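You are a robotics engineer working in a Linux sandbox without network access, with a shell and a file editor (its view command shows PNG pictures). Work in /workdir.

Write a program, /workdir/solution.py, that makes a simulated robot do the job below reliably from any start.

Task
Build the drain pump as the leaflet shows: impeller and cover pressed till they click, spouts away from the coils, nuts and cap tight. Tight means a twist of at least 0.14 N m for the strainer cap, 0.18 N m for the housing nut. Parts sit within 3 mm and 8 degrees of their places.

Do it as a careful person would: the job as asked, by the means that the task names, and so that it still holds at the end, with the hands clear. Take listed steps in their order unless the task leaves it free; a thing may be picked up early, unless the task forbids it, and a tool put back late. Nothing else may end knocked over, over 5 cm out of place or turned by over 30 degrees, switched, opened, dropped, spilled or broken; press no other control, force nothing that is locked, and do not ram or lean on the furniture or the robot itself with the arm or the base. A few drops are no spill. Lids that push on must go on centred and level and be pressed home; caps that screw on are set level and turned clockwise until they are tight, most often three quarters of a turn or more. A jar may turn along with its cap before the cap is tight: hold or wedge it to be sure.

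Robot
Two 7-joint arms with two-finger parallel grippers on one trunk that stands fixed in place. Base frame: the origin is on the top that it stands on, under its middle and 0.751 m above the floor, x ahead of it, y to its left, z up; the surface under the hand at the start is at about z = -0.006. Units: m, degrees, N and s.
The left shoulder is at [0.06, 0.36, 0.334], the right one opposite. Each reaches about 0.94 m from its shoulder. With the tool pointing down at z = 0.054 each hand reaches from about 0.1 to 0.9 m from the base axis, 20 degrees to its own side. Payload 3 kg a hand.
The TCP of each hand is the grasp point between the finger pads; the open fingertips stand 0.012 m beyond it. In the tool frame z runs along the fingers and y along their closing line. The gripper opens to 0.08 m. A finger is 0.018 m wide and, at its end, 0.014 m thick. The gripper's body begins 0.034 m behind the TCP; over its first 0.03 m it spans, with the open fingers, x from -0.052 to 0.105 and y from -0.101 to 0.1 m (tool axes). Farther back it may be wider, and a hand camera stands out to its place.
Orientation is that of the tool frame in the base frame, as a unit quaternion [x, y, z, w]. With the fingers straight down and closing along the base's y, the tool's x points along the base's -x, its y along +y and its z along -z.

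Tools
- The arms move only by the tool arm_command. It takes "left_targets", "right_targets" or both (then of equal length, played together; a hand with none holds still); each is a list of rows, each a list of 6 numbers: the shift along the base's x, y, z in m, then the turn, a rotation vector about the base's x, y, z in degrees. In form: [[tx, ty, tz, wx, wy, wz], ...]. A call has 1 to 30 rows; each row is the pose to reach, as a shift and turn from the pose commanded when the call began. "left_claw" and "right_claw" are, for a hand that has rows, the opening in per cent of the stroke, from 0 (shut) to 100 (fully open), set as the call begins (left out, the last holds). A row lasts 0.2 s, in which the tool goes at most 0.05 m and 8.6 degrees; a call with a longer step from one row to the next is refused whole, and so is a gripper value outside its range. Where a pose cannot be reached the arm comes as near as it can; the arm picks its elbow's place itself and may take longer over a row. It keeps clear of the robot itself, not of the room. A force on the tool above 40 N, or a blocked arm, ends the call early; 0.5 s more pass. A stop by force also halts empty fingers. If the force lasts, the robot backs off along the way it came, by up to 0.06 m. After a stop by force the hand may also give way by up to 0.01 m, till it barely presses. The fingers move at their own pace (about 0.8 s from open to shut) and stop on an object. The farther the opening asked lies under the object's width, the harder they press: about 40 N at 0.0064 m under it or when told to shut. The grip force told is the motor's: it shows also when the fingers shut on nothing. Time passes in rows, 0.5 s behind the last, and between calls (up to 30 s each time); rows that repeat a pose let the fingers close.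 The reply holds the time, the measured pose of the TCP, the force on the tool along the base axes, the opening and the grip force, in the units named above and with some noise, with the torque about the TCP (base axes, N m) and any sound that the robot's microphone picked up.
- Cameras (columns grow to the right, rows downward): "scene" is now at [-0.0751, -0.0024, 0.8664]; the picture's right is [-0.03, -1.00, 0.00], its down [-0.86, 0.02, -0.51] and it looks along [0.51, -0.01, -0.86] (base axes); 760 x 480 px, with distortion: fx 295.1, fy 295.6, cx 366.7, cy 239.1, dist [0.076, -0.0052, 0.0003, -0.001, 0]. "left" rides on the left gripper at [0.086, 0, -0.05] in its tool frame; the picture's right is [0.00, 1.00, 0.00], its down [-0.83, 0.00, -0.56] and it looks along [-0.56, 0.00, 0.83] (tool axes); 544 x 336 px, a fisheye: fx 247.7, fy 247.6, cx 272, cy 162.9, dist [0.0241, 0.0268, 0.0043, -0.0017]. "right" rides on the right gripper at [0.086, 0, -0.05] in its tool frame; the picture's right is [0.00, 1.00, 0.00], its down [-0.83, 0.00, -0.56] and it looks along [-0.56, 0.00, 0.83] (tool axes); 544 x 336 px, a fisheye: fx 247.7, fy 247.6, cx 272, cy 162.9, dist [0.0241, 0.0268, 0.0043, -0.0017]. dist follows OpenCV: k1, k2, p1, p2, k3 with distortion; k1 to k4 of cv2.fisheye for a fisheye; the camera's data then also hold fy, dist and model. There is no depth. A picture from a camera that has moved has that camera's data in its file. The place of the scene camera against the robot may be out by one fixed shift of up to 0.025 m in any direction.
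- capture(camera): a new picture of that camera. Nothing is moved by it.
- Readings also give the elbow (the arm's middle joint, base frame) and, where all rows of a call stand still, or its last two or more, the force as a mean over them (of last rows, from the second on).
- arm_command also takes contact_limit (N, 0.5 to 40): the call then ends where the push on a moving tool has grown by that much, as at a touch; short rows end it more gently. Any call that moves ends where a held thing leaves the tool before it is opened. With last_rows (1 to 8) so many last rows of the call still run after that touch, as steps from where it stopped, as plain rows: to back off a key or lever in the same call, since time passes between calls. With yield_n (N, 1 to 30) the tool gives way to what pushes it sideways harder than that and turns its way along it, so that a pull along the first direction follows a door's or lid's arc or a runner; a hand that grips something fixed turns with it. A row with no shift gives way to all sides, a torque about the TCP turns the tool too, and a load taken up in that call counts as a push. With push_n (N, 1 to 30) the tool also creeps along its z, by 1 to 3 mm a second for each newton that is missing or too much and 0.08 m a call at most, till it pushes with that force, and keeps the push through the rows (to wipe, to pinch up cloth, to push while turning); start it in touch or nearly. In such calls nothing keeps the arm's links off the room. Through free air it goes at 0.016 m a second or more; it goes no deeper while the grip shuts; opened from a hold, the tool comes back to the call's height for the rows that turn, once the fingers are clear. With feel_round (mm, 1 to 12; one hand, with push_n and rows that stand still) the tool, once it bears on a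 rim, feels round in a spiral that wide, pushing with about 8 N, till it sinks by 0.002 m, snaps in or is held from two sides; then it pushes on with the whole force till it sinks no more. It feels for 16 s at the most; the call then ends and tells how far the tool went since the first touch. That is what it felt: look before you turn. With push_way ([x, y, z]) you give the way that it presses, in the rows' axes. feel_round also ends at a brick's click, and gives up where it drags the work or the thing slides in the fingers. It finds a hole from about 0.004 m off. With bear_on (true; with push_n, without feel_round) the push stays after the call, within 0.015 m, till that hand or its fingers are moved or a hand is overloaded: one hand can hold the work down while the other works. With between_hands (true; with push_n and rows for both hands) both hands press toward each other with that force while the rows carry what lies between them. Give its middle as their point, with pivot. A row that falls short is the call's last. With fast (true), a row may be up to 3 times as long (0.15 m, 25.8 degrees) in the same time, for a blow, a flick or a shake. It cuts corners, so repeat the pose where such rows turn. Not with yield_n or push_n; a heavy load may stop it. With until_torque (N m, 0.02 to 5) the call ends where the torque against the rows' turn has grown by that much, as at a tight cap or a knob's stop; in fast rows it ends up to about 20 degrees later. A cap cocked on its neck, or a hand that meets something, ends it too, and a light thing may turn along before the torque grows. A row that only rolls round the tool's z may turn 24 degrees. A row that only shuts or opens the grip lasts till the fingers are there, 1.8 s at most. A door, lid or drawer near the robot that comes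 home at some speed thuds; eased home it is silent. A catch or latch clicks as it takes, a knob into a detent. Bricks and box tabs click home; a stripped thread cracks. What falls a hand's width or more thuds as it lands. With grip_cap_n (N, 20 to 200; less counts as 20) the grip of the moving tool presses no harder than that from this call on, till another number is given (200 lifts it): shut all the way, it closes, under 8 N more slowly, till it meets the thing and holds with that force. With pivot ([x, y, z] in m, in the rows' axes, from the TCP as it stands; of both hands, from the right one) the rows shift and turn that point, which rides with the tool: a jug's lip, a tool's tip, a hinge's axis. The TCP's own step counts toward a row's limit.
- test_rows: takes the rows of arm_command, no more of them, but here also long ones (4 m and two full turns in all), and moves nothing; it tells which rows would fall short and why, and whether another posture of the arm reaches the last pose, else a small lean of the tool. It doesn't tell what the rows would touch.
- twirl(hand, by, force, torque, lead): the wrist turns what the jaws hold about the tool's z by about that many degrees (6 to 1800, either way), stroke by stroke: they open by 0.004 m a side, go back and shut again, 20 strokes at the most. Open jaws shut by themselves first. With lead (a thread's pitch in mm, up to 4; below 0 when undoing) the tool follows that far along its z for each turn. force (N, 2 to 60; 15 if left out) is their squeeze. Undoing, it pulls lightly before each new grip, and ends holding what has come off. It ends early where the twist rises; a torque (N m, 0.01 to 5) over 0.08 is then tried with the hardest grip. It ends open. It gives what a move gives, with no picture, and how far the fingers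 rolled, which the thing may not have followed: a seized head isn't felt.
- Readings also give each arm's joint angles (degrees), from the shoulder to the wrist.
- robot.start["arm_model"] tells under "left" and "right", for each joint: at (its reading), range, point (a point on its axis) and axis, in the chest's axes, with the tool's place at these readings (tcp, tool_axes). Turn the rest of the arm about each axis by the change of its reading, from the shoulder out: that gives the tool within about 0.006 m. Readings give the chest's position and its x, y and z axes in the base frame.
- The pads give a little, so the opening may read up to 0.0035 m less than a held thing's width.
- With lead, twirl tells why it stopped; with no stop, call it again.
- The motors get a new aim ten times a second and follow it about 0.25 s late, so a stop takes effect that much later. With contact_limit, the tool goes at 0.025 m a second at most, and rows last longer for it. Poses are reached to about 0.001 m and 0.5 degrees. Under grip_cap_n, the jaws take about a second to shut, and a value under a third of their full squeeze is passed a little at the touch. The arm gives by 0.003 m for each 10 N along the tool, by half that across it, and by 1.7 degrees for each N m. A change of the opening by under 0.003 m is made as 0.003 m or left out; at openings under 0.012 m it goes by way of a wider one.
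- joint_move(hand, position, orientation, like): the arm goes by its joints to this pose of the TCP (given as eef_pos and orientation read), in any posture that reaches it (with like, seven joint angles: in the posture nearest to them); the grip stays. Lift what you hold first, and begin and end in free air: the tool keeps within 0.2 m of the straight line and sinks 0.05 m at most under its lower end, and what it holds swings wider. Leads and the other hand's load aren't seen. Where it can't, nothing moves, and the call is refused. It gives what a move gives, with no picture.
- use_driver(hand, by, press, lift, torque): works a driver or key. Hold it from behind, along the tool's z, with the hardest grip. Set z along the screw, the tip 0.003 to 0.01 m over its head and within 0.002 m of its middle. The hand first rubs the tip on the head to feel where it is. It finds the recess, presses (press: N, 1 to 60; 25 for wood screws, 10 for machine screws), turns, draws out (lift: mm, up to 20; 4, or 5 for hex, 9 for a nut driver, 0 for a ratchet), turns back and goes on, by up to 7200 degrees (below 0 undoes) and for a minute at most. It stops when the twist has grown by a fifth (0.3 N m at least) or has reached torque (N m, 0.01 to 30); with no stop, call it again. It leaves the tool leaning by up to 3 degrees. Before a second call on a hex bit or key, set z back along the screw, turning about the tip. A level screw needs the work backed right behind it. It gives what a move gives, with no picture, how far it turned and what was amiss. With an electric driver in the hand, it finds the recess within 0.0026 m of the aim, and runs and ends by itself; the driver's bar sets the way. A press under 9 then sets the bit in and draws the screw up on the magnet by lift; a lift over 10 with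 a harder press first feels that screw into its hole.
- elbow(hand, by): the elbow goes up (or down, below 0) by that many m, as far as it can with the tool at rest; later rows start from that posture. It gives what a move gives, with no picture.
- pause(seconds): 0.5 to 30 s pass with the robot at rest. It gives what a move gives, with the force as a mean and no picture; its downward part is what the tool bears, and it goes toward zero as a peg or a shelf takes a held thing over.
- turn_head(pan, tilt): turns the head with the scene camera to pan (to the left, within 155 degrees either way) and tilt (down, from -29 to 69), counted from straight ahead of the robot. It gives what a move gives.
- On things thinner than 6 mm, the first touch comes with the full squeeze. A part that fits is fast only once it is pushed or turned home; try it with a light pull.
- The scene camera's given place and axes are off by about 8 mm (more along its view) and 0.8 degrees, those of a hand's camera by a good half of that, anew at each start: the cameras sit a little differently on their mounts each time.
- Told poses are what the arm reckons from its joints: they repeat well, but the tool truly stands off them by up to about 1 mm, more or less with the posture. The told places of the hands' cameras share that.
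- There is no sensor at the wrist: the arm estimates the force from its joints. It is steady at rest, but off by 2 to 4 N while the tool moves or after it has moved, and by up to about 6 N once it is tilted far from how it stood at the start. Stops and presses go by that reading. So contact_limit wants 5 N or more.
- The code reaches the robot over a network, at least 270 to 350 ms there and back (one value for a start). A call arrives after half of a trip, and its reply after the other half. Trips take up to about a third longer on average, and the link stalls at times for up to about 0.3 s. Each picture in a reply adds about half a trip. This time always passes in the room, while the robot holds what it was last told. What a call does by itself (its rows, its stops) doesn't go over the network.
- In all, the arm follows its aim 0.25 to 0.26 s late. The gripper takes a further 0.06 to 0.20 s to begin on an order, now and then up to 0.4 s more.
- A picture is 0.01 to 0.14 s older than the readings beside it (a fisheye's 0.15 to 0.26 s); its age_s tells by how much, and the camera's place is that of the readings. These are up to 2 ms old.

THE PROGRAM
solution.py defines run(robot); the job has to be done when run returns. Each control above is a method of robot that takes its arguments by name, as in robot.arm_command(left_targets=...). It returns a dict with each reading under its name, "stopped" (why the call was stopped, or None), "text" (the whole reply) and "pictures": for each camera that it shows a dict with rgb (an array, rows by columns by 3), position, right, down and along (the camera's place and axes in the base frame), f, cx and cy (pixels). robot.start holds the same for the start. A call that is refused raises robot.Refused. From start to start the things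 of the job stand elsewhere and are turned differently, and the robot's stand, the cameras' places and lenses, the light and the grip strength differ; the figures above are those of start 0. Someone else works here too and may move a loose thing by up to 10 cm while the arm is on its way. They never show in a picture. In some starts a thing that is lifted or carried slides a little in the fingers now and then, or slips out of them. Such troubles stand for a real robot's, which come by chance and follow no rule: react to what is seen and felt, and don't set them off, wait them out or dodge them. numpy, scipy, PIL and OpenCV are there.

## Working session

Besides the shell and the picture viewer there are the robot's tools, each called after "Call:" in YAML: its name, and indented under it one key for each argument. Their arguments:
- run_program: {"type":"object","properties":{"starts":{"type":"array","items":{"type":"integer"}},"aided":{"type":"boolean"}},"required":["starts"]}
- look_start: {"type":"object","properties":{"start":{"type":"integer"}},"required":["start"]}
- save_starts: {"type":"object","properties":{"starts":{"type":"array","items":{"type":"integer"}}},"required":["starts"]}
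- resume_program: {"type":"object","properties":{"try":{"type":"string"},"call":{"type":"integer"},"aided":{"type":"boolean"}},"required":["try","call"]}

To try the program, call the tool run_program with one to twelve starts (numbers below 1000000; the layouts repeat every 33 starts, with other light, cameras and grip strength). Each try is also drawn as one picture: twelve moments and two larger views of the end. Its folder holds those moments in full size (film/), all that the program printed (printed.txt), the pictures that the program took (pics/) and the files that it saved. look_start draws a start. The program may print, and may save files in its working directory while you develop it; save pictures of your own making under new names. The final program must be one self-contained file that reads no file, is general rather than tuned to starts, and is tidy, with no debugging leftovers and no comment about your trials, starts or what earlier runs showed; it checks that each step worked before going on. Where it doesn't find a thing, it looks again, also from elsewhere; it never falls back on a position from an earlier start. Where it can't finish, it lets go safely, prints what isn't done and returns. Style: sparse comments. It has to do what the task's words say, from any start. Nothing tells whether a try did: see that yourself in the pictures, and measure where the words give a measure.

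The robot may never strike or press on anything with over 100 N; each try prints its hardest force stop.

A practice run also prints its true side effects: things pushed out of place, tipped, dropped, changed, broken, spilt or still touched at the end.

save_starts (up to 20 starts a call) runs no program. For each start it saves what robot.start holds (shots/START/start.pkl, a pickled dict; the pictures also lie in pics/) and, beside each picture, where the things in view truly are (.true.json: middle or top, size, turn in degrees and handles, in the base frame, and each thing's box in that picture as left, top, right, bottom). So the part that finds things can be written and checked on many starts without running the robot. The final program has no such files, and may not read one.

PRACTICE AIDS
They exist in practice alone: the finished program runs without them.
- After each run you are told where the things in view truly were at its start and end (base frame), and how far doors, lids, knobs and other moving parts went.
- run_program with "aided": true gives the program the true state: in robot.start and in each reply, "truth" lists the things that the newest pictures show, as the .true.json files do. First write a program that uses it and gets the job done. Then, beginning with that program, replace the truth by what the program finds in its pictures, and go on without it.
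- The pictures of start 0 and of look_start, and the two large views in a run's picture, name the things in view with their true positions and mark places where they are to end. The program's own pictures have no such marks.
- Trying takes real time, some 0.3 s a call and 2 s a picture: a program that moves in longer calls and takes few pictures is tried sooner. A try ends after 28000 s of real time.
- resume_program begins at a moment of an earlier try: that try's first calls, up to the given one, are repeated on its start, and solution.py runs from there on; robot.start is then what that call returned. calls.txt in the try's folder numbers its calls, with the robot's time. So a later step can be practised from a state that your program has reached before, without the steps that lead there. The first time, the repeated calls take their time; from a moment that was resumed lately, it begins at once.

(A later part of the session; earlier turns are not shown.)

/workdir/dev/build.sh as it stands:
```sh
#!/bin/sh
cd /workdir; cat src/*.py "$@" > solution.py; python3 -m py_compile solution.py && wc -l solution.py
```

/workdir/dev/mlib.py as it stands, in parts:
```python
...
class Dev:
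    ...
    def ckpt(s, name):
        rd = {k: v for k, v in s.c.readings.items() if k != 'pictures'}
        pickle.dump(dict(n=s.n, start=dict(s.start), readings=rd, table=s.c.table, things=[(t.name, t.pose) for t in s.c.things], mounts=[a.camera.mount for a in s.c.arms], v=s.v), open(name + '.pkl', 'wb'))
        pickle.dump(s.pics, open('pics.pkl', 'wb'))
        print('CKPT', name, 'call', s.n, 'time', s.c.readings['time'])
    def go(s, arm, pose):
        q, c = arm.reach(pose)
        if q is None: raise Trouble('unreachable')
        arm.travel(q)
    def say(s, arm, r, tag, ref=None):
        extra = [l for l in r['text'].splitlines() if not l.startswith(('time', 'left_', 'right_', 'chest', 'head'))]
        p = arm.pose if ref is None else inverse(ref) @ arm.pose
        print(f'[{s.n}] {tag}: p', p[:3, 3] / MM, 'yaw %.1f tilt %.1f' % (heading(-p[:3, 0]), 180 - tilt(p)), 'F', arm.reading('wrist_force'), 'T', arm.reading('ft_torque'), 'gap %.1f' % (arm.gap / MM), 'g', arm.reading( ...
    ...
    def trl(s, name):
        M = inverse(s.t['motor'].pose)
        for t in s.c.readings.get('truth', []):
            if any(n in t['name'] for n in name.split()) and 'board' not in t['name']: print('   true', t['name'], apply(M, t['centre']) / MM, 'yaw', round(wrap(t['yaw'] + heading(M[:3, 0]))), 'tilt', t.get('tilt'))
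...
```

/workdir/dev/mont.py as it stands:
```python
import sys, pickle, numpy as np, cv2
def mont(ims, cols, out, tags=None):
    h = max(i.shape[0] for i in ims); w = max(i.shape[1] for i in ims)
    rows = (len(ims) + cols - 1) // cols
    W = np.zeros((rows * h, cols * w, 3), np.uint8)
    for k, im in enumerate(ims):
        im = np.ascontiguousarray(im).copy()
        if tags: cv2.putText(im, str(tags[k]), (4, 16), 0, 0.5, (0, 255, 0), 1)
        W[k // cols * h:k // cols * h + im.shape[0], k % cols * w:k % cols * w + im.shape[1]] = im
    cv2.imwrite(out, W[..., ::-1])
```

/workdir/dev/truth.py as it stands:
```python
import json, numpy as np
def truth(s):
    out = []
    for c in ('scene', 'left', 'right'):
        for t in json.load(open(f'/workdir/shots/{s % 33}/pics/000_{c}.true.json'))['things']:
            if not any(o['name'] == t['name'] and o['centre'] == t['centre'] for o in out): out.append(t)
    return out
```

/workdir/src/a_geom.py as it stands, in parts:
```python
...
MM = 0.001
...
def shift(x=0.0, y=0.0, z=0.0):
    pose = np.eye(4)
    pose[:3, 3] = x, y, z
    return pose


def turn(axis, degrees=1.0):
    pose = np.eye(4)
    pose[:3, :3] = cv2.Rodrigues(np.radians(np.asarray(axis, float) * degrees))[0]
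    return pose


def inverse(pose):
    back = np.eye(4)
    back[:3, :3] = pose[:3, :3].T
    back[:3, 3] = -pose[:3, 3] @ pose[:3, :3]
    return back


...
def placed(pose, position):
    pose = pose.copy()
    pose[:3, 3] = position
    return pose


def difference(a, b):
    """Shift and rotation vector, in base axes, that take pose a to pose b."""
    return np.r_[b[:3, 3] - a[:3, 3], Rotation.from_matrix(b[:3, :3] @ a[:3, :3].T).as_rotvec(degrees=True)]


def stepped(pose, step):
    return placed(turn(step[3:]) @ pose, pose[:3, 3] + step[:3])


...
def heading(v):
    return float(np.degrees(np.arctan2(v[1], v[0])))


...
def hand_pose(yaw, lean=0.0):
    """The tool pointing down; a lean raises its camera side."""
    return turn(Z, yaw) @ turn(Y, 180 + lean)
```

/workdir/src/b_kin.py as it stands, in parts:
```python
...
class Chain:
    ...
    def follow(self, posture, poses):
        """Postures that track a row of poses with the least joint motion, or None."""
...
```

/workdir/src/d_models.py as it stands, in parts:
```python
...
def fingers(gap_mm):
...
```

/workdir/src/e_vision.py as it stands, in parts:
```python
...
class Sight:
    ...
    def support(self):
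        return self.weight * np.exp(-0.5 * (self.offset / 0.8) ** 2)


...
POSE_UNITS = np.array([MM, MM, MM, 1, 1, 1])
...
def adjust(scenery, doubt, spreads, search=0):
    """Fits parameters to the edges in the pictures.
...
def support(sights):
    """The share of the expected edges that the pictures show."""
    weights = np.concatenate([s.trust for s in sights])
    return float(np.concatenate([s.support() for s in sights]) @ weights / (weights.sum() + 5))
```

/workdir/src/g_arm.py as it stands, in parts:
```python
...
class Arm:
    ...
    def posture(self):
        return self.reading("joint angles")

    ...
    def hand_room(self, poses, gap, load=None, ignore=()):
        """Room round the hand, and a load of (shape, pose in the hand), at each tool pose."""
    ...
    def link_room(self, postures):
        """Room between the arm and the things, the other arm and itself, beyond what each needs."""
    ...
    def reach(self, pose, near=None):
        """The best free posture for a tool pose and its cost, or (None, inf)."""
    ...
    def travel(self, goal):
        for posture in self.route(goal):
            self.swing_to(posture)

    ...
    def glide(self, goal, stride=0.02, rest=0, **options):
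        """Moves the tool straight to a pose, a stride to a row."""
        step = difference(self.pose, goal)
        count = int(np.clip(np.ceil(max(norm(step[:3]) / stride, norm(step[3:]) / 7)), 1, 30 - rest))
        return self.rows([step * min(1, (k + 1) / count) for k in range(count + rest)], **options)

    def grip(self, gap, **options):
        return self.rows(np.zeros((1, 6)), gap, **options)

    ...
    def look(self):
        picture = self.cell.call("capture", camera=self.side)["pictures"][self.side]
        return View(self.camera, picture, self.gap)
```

Call:
run_program:
  starts: [24]
  aided: true

```text
start 24: the program ran to its end; ended at 128 s after 75 calls; force stops 0; side effects: none; picture: runs/006_start24/film.png
truly, at the start (base frame, m): pump motor middle [0.286, -0.199, 0.037], turned -129.0 degrees; magnet rotor middle [0.423, 0.193, 0.03], turned -109.0 degrees; brass bearing middle [0.172, 0.083, 0.003], turned -73.0 degrees; red pump seal middle [0.211, 0.024, 0.01], turned 84.0 degrees; pump housing middle [0.477, -0.394, 0.044], turned 3.0 degrees; blue strainer middle [0.353, -0.023, 0.03], turned -162.0 degrees; white impeller middle [0.448, -0.031, 0.014], turned 158.0 degrees; strainer cap middle [0.35, -0.412, 0.02], turned -88.0 degrees; housing nut middle [0.252, -0.514, 0.016], turned -88.0 degrees; housing nut middle [0.237, -0.562, 0.008], turned -61.0 degrees; yellow terminal cover middle [0.269, 0.103, 0.014], turned 178.0 degrees; pump leaflet middle [0.653, -0.142, 0.13], turned -83.0 degrees; housing board middle [0.361, -0.458, 0.001], turned -80.0 degrees; rotor board middle [0.329, 0.051, 0.007], turned -88.0 degrees
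truly, at the end (base frame, m): pump motor middle [0.286, -0.199, 0.037], turned -129.0 degrees; magnet rotor middle [0.423, 0.193, 0.03], turned -109.0 degrees; brass bearing middle [0.172, 0.083, 0.003], turned -73.0 degrees; red pump seal middle [0.211, 0.024, 0.01], turned 84.0 degrees; pump housing middle [0.477, -0.394, 0.044], turned 3.0 degrees; blue strainer middle [0.353, -0.023, 0.03], turned -162.0 degrees; white impeller middle [0.448, -0.031, 0.014], turned 158.0 degrees; strainer cap middle [0.35, -0.412, 0.02], turned -88.0 degrees; housing nut middle [0.252, -0.514, 0.016], turned -88.0 degrees; housing nut middle [0.237, -0.562, 0.008], turned -61.0 degrees; yellow terminal cover middle [0.269, 0.103, 0.014], turned 178.0 degrees; housing board middle [0.361, -0.458, 0.001], turned -80.0 degrees
view -90 30 unreachable
cal left [-0.18  4.26  3.29  0.38 -0.24 -0.45 -0.08 -0.04 -0.3   0.   -0.15 -0.39] sd [0.19 0.3  0.15 0.06 0.06 0.18 0.05 0.05 0.1  0.05 0.05 0.18] [0.63, 0.67, 0.59, 0.62, 0.72, 0.62]
locate rotor [ 0.89 -0.1  -0.8  -0.46 -0.31  0.  ] [0.77, 0.69, 0.7]
view -50 25 unreachable
locate bearing [ 0.21  0.11  0.17  1.49 -0.91  0.  ] [0.78, 0.75]
locate impeller [-0.02  0.05  0.15 -0.45  1.23 -1.5 ] [0.43, 0.45, 0.44]
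locate seal [ 0.3   0.07 -0.43 -0.15 -0.21  0.02] [0.84, 0.69, 0.84]
locate strainer [ 0.15 -0.28  0.1  -0.54 -0.08  0.01] [0.75, 0.84, 0.77]
locate cover [ 0.57  0.01 -0.31 -0.38 -0.69 -0.3 ] [0.83, 0.84, 0.81]
view -45 -10 unreachable
view -135 10 unreachable
view -180 25 unreachable
cal right [ 0.66 -5.45  5.19 -0.06  0.74 -1.3   0.18  0.07  0.17  0.01 -0.15  0.61] sd [0.24 0.3  0.18 0.07 0.08 0.15 0.06 0.07 0.1  0.06 0.06 0.16] [0.7, 0.73, 0.68, 0.72]
locate housing [-2.88 -1.66  0.32 -1.28  5.72  0.87] [0.65, 0.65, 0.66]
locate cap [ 0.38  0.12 -1.19 -0.19 -0.6   0.01] [0.82, 0.72, 0.73]
view 0 0 unreachable
view -80 -5 unreachable
locate nut1 [ 1.26  0.37  1.68  1.66 -0.86  0.01] [0.68]
view -80 -5 unreachable
locate nut2 [ 0.53 -0.84 -0.11 -0.61 -1.02 -0.01] [0.71, 0.69]
CKPT c1 call 75 time 128.3
121.37074899673462
```

```bash
cd /workdir && cp runs/006_start24/c1.pkl dev/ && cat >> dev/mlib.py <<'E'
    def best(s, arm, poses, gap, ignore=(), need=.001):
        out = []
        for k, P in enumerate(poses):
            if arm.hand_room(P, gap, None, ignore)[0] < need: continue
            q, c = arm.reach(P)
            if q is not None: out.append((c, k))
        return poses[min(out)[1]]
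    def pick(s, arm, name, tip, width, yaws=range(0, 360, 15), close=0, up=.06, **opt):
        t = s.t[name]; gap = min(.08, (width + 16) * MM)
        P = s.best(arm, [t.pose @ shift(z=(tip + 11.5) * MM) @ hand_pose(y) for y in yaws], gap, [t])
        arm.grip(gap, grip_cap_n=200); s.go(arm, P @ shift(z=-.05)); r = arm.glide(P, .01); s.say(arm, r, 'at ' + name, t.pose)
        r = arm.grip(close * MM, **opt); s.say(arm, r, 'gripped', t.pose)
        arm.load = (t.shape, inverse(arm.pose) @ t.pose); t.pose = None
        r = arm.glide(shift(z=up) @ arm.pose); s.say(arm, r, 'lifted')
    def inhand(s, arm, doubt=(2, .5, 2, .7, 4, .7)):
        v = arm.look(); sh, H = arm.load
        x, S, C = adjust(lambda x: [(v, sh, v.tool @ stepped(H, x * POSE_UNITS), [(fingers(round(v.gap / MM)), v.tool)])], doubt, (3, 2, 2, 1.5, 1, 1, 1), 6)
        H2 = stepped(H, x * POSE_UNITS); print('inhand', x, 'sd', np.sqrt(np.diag(C)), round(support(S), 2), H2[:3, 3] / MM); return H2
    def over(s, arm, goal, yaws=range(0, 360, 15), up=.05):
        sh, H = arm.load
        P = s.best(arm, [goal @ turn(Z, y) @ inverse(H) for y in yaws], arm.gap, need=-1)
        s.go(arm, shift(z=up) @ P); return P
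E
cat > dev/m2.py <<'E'
def run(robot):
    d = Dev(robot, '/workdir/dev/c1.pkl'); a = d.L; M = d.v['motor_left']
    def put(name, z, up, width, yaws=range(0, 360, 15), deeper=4):
        sh, H = a.load; H[1, 3] = 0
        P = d.over(a, M @ shift(z=z * MM), yaws, up * MM); d.inhand(a); d.trl(name)
        r = a.glide(shift(z=-deeper * MM) @ P, .004, contact_limit=6); d.say(a, r, 'down', M); print('   part', (inverse(M) @ a.pose @ H)[:3, 3] / MM)
        a.look(); d.trl(name)
        d.t[name].pose = a.pose @ H; a.load = None
        r = a.grip(min(.08, (width + 10) * MM)); d.say(a, r, 'open', M)
        r = a.glide(shift(z=.05) @ a.pose); d.say(a, r, 'up', M); a.look(); d.trl(name)
    d.pick(a, 'rotor', 45, 12); put('rotor', 21, 55, 12)
    d.pick(a, 'bearing', 5, 32); put('bearing', 59.5, 42, 32)
    d.ckpt('c2')
    d.pick(a, 'impeller', 4, 38.4, yaws=range(0, 360, 60)); put('impeller', 75, 28, 40, deeper=0)
    d.ckpt('c3')
E
dev/build.sh dev/mlib.py dev/m2.py
```

```text
933 solution.py
```

Call:
resume_program:
  try: "runs/006_start24"
  call: 75
  aided: true

```text
start 24: the program crashed; ended at 158 s after 22 calls; force stops 0; side effects: none; picture: runs/007_start24/film.png
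truly, at the start (base frame, m): pump motor middle [0.286, -0.199, 0.037], turned -129.0 degrees; magnet rotor middle [0.423, 0.193, 0.03], turned -109.0 degrees; brass bearing middle [0.172, 0.083, 0.003], turned -73.0 degrees; red pump seal middle [0.211, 0.024, 0.01], turned 84.0 degrees; pump housing middle [0.477, -0.394, 0.044], turned 3.0 degrees; blue strainer middle [0.353, -0.023, 0.03], turned -162.0 degrees; white impeller middle [0.448, -0.031, 0.014], turned 158.0 degrees; strainer cap middle [0.35, -0.412, 0.02], turned -88.0 degrees; housing nut middle [0.252, -0.514, 0.016], turned -88.0 degrees; housing nut middle [0.237, -0.562, 0.008], turned -61.0 degrees; yellow terminal cover middle [0.269, 0.103, 0.014], turned 178.0 degrees; pump leaflet middle [0.653, -0.142, 0.13], turned -83.0 degrees; housing board middle [0.361, -0.458, 0.001], turned -80.0 degrees; rotor board middle [0.329, 0.051, 0.007], turned -88.0 degrees
truly, at the end (base frame, m): pump motor middle [0.286, -0.199, 0.037], turned -129.0 degrees; magnet rotor middle [0.296, -0.206, 0.05], turned -159.0 degrees; brass bearing middle [0.172, 0.083, 0.003], turned -73.0 degrees; red pump seal middle [0.211, 0.024, 0.01], turned 84.0 degrees; pump housing middle [0.477, -0.394, 0.044], turned 3.0 degrees; blue strainer middle [0.353, -0.023, 0.03], turned -162.0 degrees; white impeller middle [0.448, -0.031, 0.014], turned 158.0 degrees; strainer cap middle [0.35, -0.412, 0.02], turned -88.0 degrees; housing nut middle [0.252, -0.514, 0.016], turned -88.0 degrees; housing nut middle [0.237, -0.562, 0.008], turned -61.0 degrees; rotor board middle [0.329, 0.051, 0.007], turned -88.0 degrees; housing board middle [0.361, -0.458, 0.001], turned -80.0 degrees
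 ] yaw -30 tilt 1
[84] down: p [ 0.3   0.72 76.9 ] yaw 15.1 tilt 0.2 F [-1.1  0.2  1.6] T [-0.2   0.02 -0.03] gap 11.2 g 30.2 ["left joints allow a turn about the tool's z of: [190.0, -190.0]", "stopped in row 15 (left hand): the force on the tool changed by as much as was asked; the commanded pose now lies on the row's line, as far along as the tool got"]
   part [ 0.15  0.5  20.  ]
   true magnet rotor [-0.08  0.31 54.  ] yaw -30 tilt 1
[86] open: p [-0.62  0.74 77.1 ] yaw 15.0 tilt 0.2 F [-1.1 -0.4  0.8] T [-0.19  0.06  0.03] gap 22.0 g 0.1 ["left joints allow a turn about the tool's z of: [190.0, -190.0]"]
[87] up: p [ -0.3    0.66 127.5 ] yaw 14.7 tilt 0.1 F [-0.1 -1.3 -0.8] T [-0.03  0.13 -0.08] gap 22.0 g 0.1 ["left joints allow a turn about the tool's z of: [190.0, -180.0]"]
   true magnet rotor [-0.85 -0.32 53.  ] yaw -30 tilt 0
Traceback (most recent call last):
  File "solution.py", line 930, in run
    d.pick(a, 'bearing', 5, 32); put('bearing', 59.5, 42, 32)
    ~~~~~~^^^^^^^^^^^^^^^^^^^^^
  File "solution.py", line 907, in pick
    arm.grip(gap, grip_cap_n=200); s.go(arm, P @ shift(z=-.05)); r = arm.glide(P, .01); s.say(arm, r, 'at ' + name, t.pose)
                                   ~~~~^^^^^^^^^^^^^^^^^^^^^^^^
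  File "solution.py", line 858, in go
    arm.travel(q)
    ~~~~~~~~~~^^^
  File "solution.py", line 742, in travel
    self.swing_to(posture)
    ~~~~~~~~~~~~~^^^^^^^^^
  File "solution.py", line 755, in swing_to
    self.swing_to(posture, splits - 1)
    ~~~~~~~~~~~~~^^^^^^^^^^^^^^^^^^^^^
  File "solution.py", line 755, in swing_to
    self.swing_to(posture, splits - 1)
    ~~~~~~~~~~~~~^^^^^^^^^^^^^^^^^^^^^
  File "solution.py", line 755, in swing_to
    self.swing_to(posture, splits - 1)
    ~~~~~~~~~~~~~^^^^^^^^^^^^^^^^^^^^^
  File "solution.py", line 749, in swing_to
    reply = self.cell.call("joint_move", hand=self.side, position=pose[:3, 3].tolist(), like=posture.tolist(),
  File "solution.py", line 845, in call
    r = raw(control, **a)
  File "solution.py", line 804, in call
    raise Trouble(f"{control} was refused: {refusal}") from None
<run_path>.Trouble: joint_move was refused: it found no way there; nothing moved
```

```bash
cd /workdir && head -8 runs/007_start24/printed.txt | cut -c1-260; tail -14 runs/007_start24/calls.txt | cut -c1-330
```

```text
[78] at rotor: p [-0.15  0.6  57.09] yaw 44.8 tilt 0.0 F [ 0.1 -1.   0.3] T [-0.04  0.16  0.13] gap 27.6 g 0.1 ["left joints allow a turn about the tool's z of: [220.0, -210.0]"]
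[79] gripped: p [-0.18  0.38 56.9 ] yaw 44.8 tilt 0.0 F [ 0.3 -0.9  0.3] T [-0.02  0.15  0.13] gap 11.2 g 30.2 ["left joints allow a turn about the tool's z of: [220.0, -210.0]"]
[80] lifted: p [423.1 193.7 112.9] yaw -64.2 tilt 0.4 F [-0.2 -1.1 -1.4] T [ 0.02  0.14 -0.11] gap 11.2 g 29.7 ["left joints allow a turn about the tool's z of: [170.0, -160.0]"]
inhand [-1.69 -0.18  0.45  0.36  1.88 -0.01] sd [0.47 0.17 0.62 0.25 0.8  0.7 ] 0.6 [-1.58 -0.18 57.35]
   true magnet rotor [  0.55  -0.47 110.  ] yaw -30 tilt 1
[84] down: p [ 0.3   0.72 76.9 ] yaw 15.1 tilt 0.2 F [-1.1  0.2  1.6] T [-0.2   0.02 -0.03] gap 11.2 g 30.2 ["left joints allow a turn about the tool's z of: [190.0, -190.0]", "stopped in row 15 (left hand): the force on the tool changed by as much as was aske
   part [ 0.15  0.5  20.  ]
   true magnet rotor [-0.08  0.31 54.  ] yaw -30 tilt 1
80 137.5 s arm_command
81 139.4 s joint_move
82 141.0 s joint_move
83 141.3 s capture
84 145.6 s arm_command
85 145.9 s capture
86 147.2 s arm_command
87 148.7 s arm_command
88 148.9 s capture
89 150.4 s arm_command
90 152.2 s joint_move
91 154.3 s joint_move
92 155.9 s joint_move
93 157.4 s joint_move
```

View /workdir/runs/007_start24/film.png

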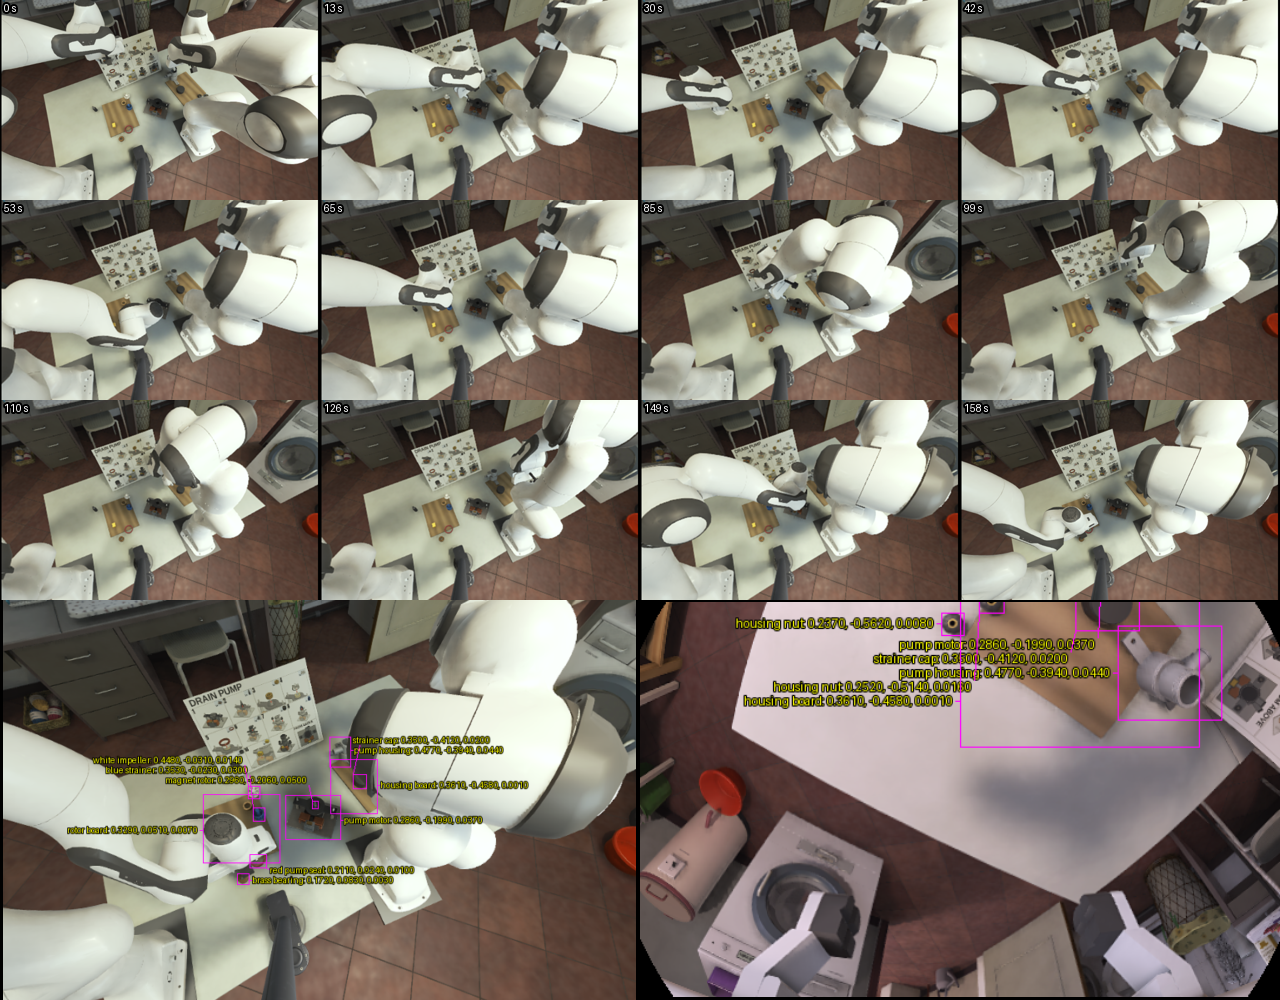

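```bash
cd /workdir && cat > dev/m2b.py <<'E'
def run(robot):
    d = Dev(robot, '/workdir/dev/c1.pkl'); a = d.L; t = d.t['bearing']
    P = d.best(a, [t.pose @ shift(z=16.5 * MM) @ hand_pose(y) for y in range(0, 360, 15)], .048, [t]) @ shift(z=-.05)
    q, c = a.reach(P); print(q, c, P[:3, 3], heading(-P[:3, 0]), a.link_room([q]))
    d.go(a, shift(.12, 0, .08) @ P); print(a.posture)
    def test(G):
        r = robot.test_rows(left_targets=[difference(a.pose, G).tolist()]); print(G[:3, 3], round(heading(-G[:3, 0])), r['text'].replace('\n', ' | ')[:400]); return r
    print(test(P).keys())
    for x, y in ((.15, .05), (.1, .05), (.05, .05), (0, 0), (.12, 0), (.2, .25), (.22, .36)):
        for yaw in (0, -90): test(placed(hand_pose(yaw), (x, y, .06)))
    r = a.glide(P); d.say(a, r, 'glide'); print(a.posture)
    r = a.glide(P @ shift(z=.04)); d.say(a, r, 'glide'); print(a.posture)
    r = a.glide(P); d.say(a, r, 'glide'); print(a.posture)
    try: d.go(a, shift(.12, 0, .08) @ P); print('back ok')
    except Trouble as e: print(e)
E
dev/build.sh dev/mlib.py dev/m2b.py
```

```text
933 solution.py
```

Call:
resume_program:
  try: "runs/006_start24"
  call: 75
  aided: true

```text
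start 24: the program ran to its end; ended at 144 s after 20 calls; force stops 0; side effects: none; picture: runs/008_start24/film.png
truly, at the start (base frame, m): pump motor middle [0.286, -0.199, 0.037], turned -129.0 degrees; magnet rotor middle [0.423, 0.193, 0.03], turned -109.0 degrees; brass bearing middle [0.172, 0.083, 0.003], turned -73.0 degrees; red pump seal middle [0.211, 0.024, 0.01], turned 84.0 degrees; pump housing middle [0.477, -0.394, 0.044], turned 3.0 degrees; blue strainer middle [0.353, -0.023, 0.03], turned -162.0 degrees; white impeller middle [0.448, -0.031, 0.014], turned 158.0 degrees; strainer cap middle [0.35, -0.412, 0.02], turned -88.0 degrees; housing nut middle [0.252, -0.514, 0.016], turned -88.0 degrees; housing nut middle [0.237, -0.562, 0.008], turned -61.0 degrees; yellow terminal cover middle [0.269, 0.103, 0.014], turned 178.0 degrees; pump leaflet middle [0.653, -0.142, 0.13], turned -83.0 degrees; housing board middle [0.361, -0.458, 0.001], turned -80.0 degrees; rotor board middle [0.329, 0.051, 0.007], turned -88.0 degrees
truly, at the end (base frame, m): pump motor middle [0.286, -0.199, 0.037], turned -129.0 degrees; magnet rotor middle [0.423, 0.193, 0.03], turned -109.0 degrees; brass bearing middle [0.172, 0.083, 0.003], turned -73.0 degrees; red pump seal middle [0.212, 0.023, 0.01], turned 84.0 degrees; pump housing middle [0.477, -0.394, 0.044], turned 3.0 degrees; blue strainer middle [0.353, -0.023, 0.03], turned -162.0 degrees; white impeller middle [0.448, -0.031, 0.014], turned 158.0 degrees; strainer cap middle [0.35, -0.412, 0.02], turned -88.0 degrees; housing nut middle [0.252, -0.514, 0.016], turned -88.0 degrees; housing nut middle [0.237, -0.562, 0.008], turned -61.0 degrees; yellow terminal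 cover middle [0.269, 0.103, 0.014], turned 178.0 degrees; rotor board middle [0.329, 0.051, 0.007], turned -88.0 degrees; housing board middle [0.361, -0.458, 0.001], turned -80.0 degrees; pump leaflet middle [0.653, -0.142, 0.13], turned -83.0 degrees
the arm would meet the robot's body; short by 0.009 m and 5.0 degrees; no clear posture reaches the last pose from here; it does with the tool turned by [-11.0, 11.0, 0.0] degrees about the base axes)
[0.05 0.05 0.06] -90 left hand would fall short: row 1 (row 1: the arm would meet the robot's body; short by 0.009 m and 2.0 degrees; no clear posture reaches the last pose from here; it does with the tool turned by [0.0, 15.0, 0.0] degrees about the base axes)
[0.   0.   0.06] 0 left hand would fall short: row 1 (row 1: the arm would meet the robot's body; short by 0.057 m and 25.0 degrees; no clear posture reaches the last pose from here)
[0.   0.   0.06] -90 left hand would fall short: row 1 (row 1: the arm would meet the robot's body; short by 0.087 m and 12.0 degrees; no clear posture reaches the last pose from here)
[0.12 0.   0.06] 0 every row is in reach
[0.12 0.   0.06] -90 every row is in reach
[0.2  0.25 0.06] 0 left hand would fall short: row 1 (row 1: joint 4 at its end (1 is at the shoulder); short by 0.087 m and 55.0 degrees; no clear posture reaches the last pose from here; it does with the tool turned by [0.0, 15.0, 0.0] degrees about the base axes)
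[0.2  0.25 0.06] -90 left hand would fall short: row 1 (row 1: joint 4 at its end (1 is at the shoulder); short by 0.09 m and 18.0 degrees; no clear posture reaches the last pose from here; it does with the tool turned by [0.0, 15.0, 0.0] degrees about the base axes)
[0.22 0.36 0.06] 0 left hand would fall short: row 1 (row 1: joint 4 at its end (1 is at the shoulder); short by 0.17 m and 74.0 degrees; no clear posture reaches the last pose from here)
[0.22 0.36 0.06] -90 left hand would fall short: row 1 (row 1: joint 4 at its end (1 is at the shoulder); short by 0.173 m and 25.0 degrees; no clear posture reaches the last pose from here)
[77] glide: p [170.3  81.3  63.5] yaw -132.9 tilt 1.6 F [-0.5 -0.1 -0.1] T [-0.23  0.19  0.1 ] gap 80.1 g 0.1 ["left joints allow a turn about the tool's z of: [160.0, -180.0]"]
[ 47.4   2.7  16.5 171.6 -18.1   6.9 -51. ]
[78] glide: p [173.3  82.9  26.3] yaw -133.1 tilt 1.7 F [-2.8  4.7 10. ] T [-0.22 -0.26  0.01] gap 79.4 g 0.0 ["left joints allow a turn about the tool's z of: [200.0, -230.0]"]
[ 64.9  14.3  -8.2 166.4 -48.1  -0.5 -28. ]
[79] glide: p [170.4  81.7  60.4] yaw -133.1 tilt 2.0 F [-0.4 -1.  -0.1] T [0.07 0.2  0.01] gap 80.1 g 0.0 ["left joints allow a turn about the tool's z of: [170.0, -180.0]"]
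[ 39.7   3.8  23.7 170.9 -18.8   7.7 -51.1]
back ok
```

```bash
cd /workdir && cat runs/008_start24/printed.txt | cut -c1-420 | head -19
```

```text
[-19.21  17.62  70.57 166.02 -65.71  20.08 -18.  ] 2.0536278699512134 [0.17 0.08 0.06] -133.0047694044809 [0.04]
[ 42.5  -9.2   8.7 162.6  -1.   27.1 -81. ]
[0.17 0.08 0.06] -133 every row is in reach
dict_keys(['stopped', 'text', 'every row is in reach', 'truth', 'pictures'])
[0.15 0.05 0.06] 0 every row is in reach
[0.15 0.05 0.06] -90 every row is in reach
[0.1  0.05 0.06] 0 every row is in reach
[0.1  0.05 0.06] -90 every row is in reach
[0.05 0.05 0.06] 0 left hand would fall short: row 1 (row 1: the arm would meet the robot's body; short by 0.009 m and 5.0 degrees; no clear posture reaches the last pose from here; it does with the tool turned by [-11.0, 11.0, 0.0] degrees about the base axes)
[0.05 0.05 0.06] -90 left hand would fall short: row 1 (row 1: the arm would meet the robot's body; short by 0.009 m and 2.0 degrees; no clear posture reaches the last pose from here; it does with the tool turned by [0.0, 15.0, 0.0] degrees about the base axes)
[0.   0.   0.06] 0 left hand would fall short: row 1 (row 1: the arm would meet the robot's body; short by 0.057 m and 25.0 degrees; no clear posture reaches the last pose from here)
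[0.   0.   0.06] -90 left hand would fall short: row 1 (row 1: the arm would meet the robot's body; short by 0.087 m and 12.0 degrees; no clear posture reaches the last pose from here)
[0.12 0.   0.06] 0 every row is in reach
[0.12 0.   0.06] -90 every row is in reach
[0.2  0.25 0.06] 0 left hand would fall short: row 1 (row 1: joint 4 at its end (1 is at the shoulder); short by 0.087 m and 55.0 degrees; no clear posture reaches the last pose from here; it does with the tool turned by [0.0, 15.0, 0.0] degrees about the base axes)
[0.2  0.25 0.06] -90 left hand would fall short: row 1 (row 1: joint 4 at its end (1 is at the shoulder); short by 0.09 m and 18.0 degrees; no clear posture reaches the last pose from here; it does with the tool turned by [0.0, 15.0, 0.0] degrees about the base axes)
[0.22 0.36 0.06] 0 left hand would fall short: row 1 (row 1: joint 4 at its end (1 is at the shoulder); short by 0.17 m and 74.0 degrees; no clear posture reaches the last pose from here)
[0.22 0.36 0.06] -90 left hand would fall short: row 1 (row 1: joint 4 at its end (1 is at the shoulder); short by 0.173 m and 25.0 degrees; no clear posture reaches the last pose from here)
[77] glide: p [170.3  81.3  63.5] yaw -132.9 tilt 1.6 F [-0.5 -0.1 -0.1] T [-0.23  0.19  0.1 ] gap 80.1 g 0.1 ["left joints allow a turn about the tool's z of: [160.0, -180.0]"]
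```

```bash
cd /workdir && cat > dev/m2c.py <<'E'
def run(robot):
    d = Dev(robot, '/workdir/dev/c1.pkl'); a = d.L; rng = np.random.default_rng(1); log = []
    raw = d.c.call
    def call(control, **k):
        q0 = a.posture
        try: r = raw(control, **k)
        except Trouble as e:
            log.append(('refused', q0, np.array(k['like']), str(e))); print('   refused', q0.round(), np.round(k['like']), str(e)[23:]); raise
        if control == 'joint_move': log.append(('ok', q0, np.array(k['like']), a.posture, r['stopped']))
        return r
    d.c.call = call
    a.grip(.04)
    home = a.reach(placed(hand_pose(0), (.42, .36, .2)))[0]; a.travel(home)
    n = 0
    while n < 60:
        r = rng.uniform(.13, .33); b = rng.uniform(-100, 40); lean = rng.uniform(0, 52); yaw = b + rng.uniform(-30, 30)
        P = placed(hand_pose(yaw, lean), (.06 + r * np.cos(np.radians(b)), .36 + r * np.sin(np.radians(b)), .045))
        if a.hand_room([P, P @ shift(z=-.04)], .04).min() < .012: continue
        q, c = a.reach(P @ shift(z=-.04), home)
        if q is None: continue
        tr = a.chain.follow(q, [P @ shift(z=-.01 * k) for k in (3, 2, 1, 0)])
        if tr is None or a.link_room(tr).min() < 0: continue
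        n += 1; print('r %.2f b %.0f yaw %.0f lean %.0f cost %.1f' % (r, b, yaw - b, lean, c), q.round(), tr[-1].round())
        try:
            a.travel(q)
            t = robot.test_rows(left_targets=[(difference(a.pose, P) * k / 4).tolist() for k in (1, 2, 3, 4)])['text']
            if 'every row' in t:
                rr = a.glide(P, .01); print('      glide err', difference(P, a.pose) / POSE_UNITS, a.posture.round(), rr['stopped']); log.append(('glide', q, tr[-1], a.posture, difference(P, a.pose)))
                a.glide(P @ shift(z=-.04), .01)
            else: print('      ', t[:150]); log.append(('short', q, tr[-1], t))
            a.travel(home)
        except Trouble as e:
            print('   trouble', e)
            try: a.travel(home)
            except Trouble as e: print('   trouble home', e)
    pickle.dump(log, open('log.pkl', 'wb'))
E
dev/build.sh dev/mlib.py dev/m2c.py
```

```text
954 solution.py
```

Call:
resume_program:
  try: "runs/006_start24"
  call: 75

```text
start 24: the simulator could not run this start; take another
```

```bash
cd /workdir && cat runs/009_start24/printed.txt | tr -s ' ' | sed 's/\. / /g' | cut -c1-170 | head -130
```

```text
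(no output)
```

```bash
cd /workdir; ls runs runs/009_start24; wc runs/009_start24/*.txt; tail -3 runs/009_start24/calls.txt
```

```text
runs:
003_start0
004_start31
005_start17
006_start24
007_start24
008_start24
009_start24

runs/009_start24:
printed.txt
solution.py
0 0 0 runs/009_start24/printed.txttail: cannot open 'runs/009_start24/calls.txt' for reading: No such file or directory
```

```bash
cd /workdir && cat > /tmp/t.py <<'E'
exec(open('/workdir/dev/load.py').read()); exec(open('/workdir/dev/mlib.py').read())
d = Dev(types.SimpleNamespace(start={}), '/workdir/dev/c1.pkl'); a = d.L
P = placed(hand_pose(0), (.45,.36,.05)); q, c = a.reach(P); print(q, c)
print(a.chain.follow(q, [P @ shift(z=-.01 * k) for k in (1,2,3)]))
E
timeout 60 python3 /tmp/t.py
```

```text
[-50.78  20.49  40.25 152.72 -49.67  17.26  36.  ] 1.3204028579729896
None
```

Call:
resume_program:
  try: "runs/006_start24"
  call: 75

```text
start 24: the program ran to its end; ended at 515 s after 240 calls; force stops 0; side effects: none; picture: runs/010_start24/film.png
truly, at the start (base frame, m): pump motor middle [0.286, -0.199, 0.037], turned -129.0 degrees; magnet rotor middle [0.423, 0.193, 0.03], turned -109.0 degrees; brass bearing middle [0.172, 0.083, 0.003], turned -73.0 degrees; red pump seal middle [0.211, 0.024, 0.01], turned 84.0 degrees; pump housing middle [0.477, -0.394, 0.044], turned 3.0 degrees; blue strainer middle [0.353, -0.023, 0.03], turned -162.0 degrees; white impeller middle [0.448, -0.031, 0.014], turned 158.0 degrees; strainer cap middle [0.35, -0.412, 0.02], turned -88.0 degrees; housing nut middle [0.252, -0.514, 0.016], turned -88.0 degrees; housing nut middle [0.237, -0.562, 0.008], turned -61.0 degrees; yellow terminal cover middle [0.269, 0.103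, 0.014], turned 178.0 degrees; pump leaflet middle [0.653, -0.142, 0.13], turned -83.0 degrees; housing board middle [0.361, -0.458, 0.001], turned -80.0 degrees; rotor board middle [0.329, 0.051, 0.007], turned -88.0 degrees
truly, at the end (base frame, m): pump motor middle [0.286, -0.199, 0.037], turned -129.0 degrees; magnet rotor middle [0.423, 0.193, 0.03], turned -109.0 degrees; brass bearing middle [0.172, 0.083, 0.003], turned -73.0 degrees; red pump seal middle [0.211, 0.024, 0.01], turned 84.0 degrees; pump housing middle [0.477, -0.394, 0.044], turned 3.0 degrees; blue strainer middle [0.353, -0.023, 0.03], turned -162.0 degrees; white impeller middle [0.448, -0.031, 0.014], turned 158.0 degrees; strainer cap middle [0.35, -0.412, 0.02], turned -88.0 degrees; housing nut middle [0.252, -0.514, 0.016], turned -88.0 degrees; housing nut middle [0.237, -0.562, 0.008], turned -61.0 degrees; yellow terminal cover middle [0.269, 0.103, 0.014], turned 178.0 degrees; housing board middle [0.361, -0.458, 0.001], turned -80.0 degrees; rotor board middle [0.329, 0.051, 0.007], turned -88.0 degrees
 [ 49. -45. -89. 170. -70.  61.  24.]  it found no way there; nothing moved
   refused [ 19. -32. -38. 166. -32.  49.  10.] [ 49. -45. -89. 170. -70.  61.  24.]  it found no way there; nothing moved
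   refused [ 32. -37. -61. 168. -49.  53.  16.] [ 49. -45. -89. 170. -70.  61.  24.]  it found no way there; nothing moved
   refused [ 39. -38. -73. 169. -57.  54.  18.] [ 49. -45. -89. 170. -70.  61.  24.]  it found no way there; nothing moved
   trouble joint_move was refused: it found no way there; nothing moved
r 0.28 b -53 yaw -7 lean 7 cost 1.9 [-18. -21.  86. 168.  49.  29. -39.] [-52. -17. 122. 167.  56.  19. -45.]
      glide err [ 0.62  0.37 -0.1  -0.05 -0.37 -0.07] [-57. -15. 126. 167.  51.  17. -41.] None
r 0.20 b 22 yaw -25 lean 22 cost 2.7 [ 52. -45. -89. 170. -65.  65.  27.] [  59.  -42. -102.  170.  -74.   58.   30.]
   refused [ -7. -20.   7. 162.   4.  38.  -3.] [ 52. -45. -89. 170. -65.  65.  27.]  it found no way there; nothing moved
   refused [ 21. -32. -39. 166. -29.  51.  11.] [ 52. -45. -89. 170. -65.  65.  27.]  it found no way there; nothing moved
   refused [ 34. -37. -62. 168. -46.  56.  18.] [ 52. -45. -89. 170. -65.  65.  27.]  it found no way there; nothing moved
   refused [ 42. -38. -73. 170. -53.  58.  21.] [ 52. -45. -89. 170. -65.  65.  27.]  it found no way there; nothing moved
   trouble joint_move was refused: it found no way there; nothing moved
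r 0.32 b -13 yaw -23 lean 6 cost 1.1 [-24.  -1.  37. 167.  -5.  20. -18.] [-22.  11.  27. 164. -34.  14.   3.]
      glide err [-0.13 -1.02  0.    0.05 -0.05 -0.1 ] [-20.  10.  26. 164. -34.  14.   3.] None
r 0.26 b -3 yaw -29 lean 9 cost 2.4 [ 73. -26. -85. 169. -60.  37.  15.] [ 100.  -20. -113.  167.  -68.   27.   21.]
   refused [ -6. -20.   7. 162.   4.  38.  -3.] [ 73. -26. -85. 169. -60.  37.  15.]  it found no way there; nothing moved
   refused [ 31. -22. -36. 166. -27.  37.   6.] [ 73. -26. -85. 169. -60.  37.  15.]  it found no way there; nothing moved
   refused [ 50. -23. -57. 168. -41.  36.   9.] [ 73. -26. -85. 169. -60.  37.  15.]  it found no way there; nothing moved
   refused [ 62. -25. -73. 169. -53.  37.  14.] [ 73. -26. -85. 169. -60.  37.  15.]  it found no way there; nothing moved
   trouble joint_move was refused: it found no way there; nothing moved
r 0.19 b -23 yaw -0 lean 29 cost 1.6 [ -2.  -6.  27. 171.   4.  43.  -3.] [ -4.   3.  25. 173.  -3.  33.   2.]
      glide err [ 0.16  0.12  0.2  -0.34 -0.08  0.1 ] [ -2.   3.  24. 173.  -2.  33.   1.] None
```

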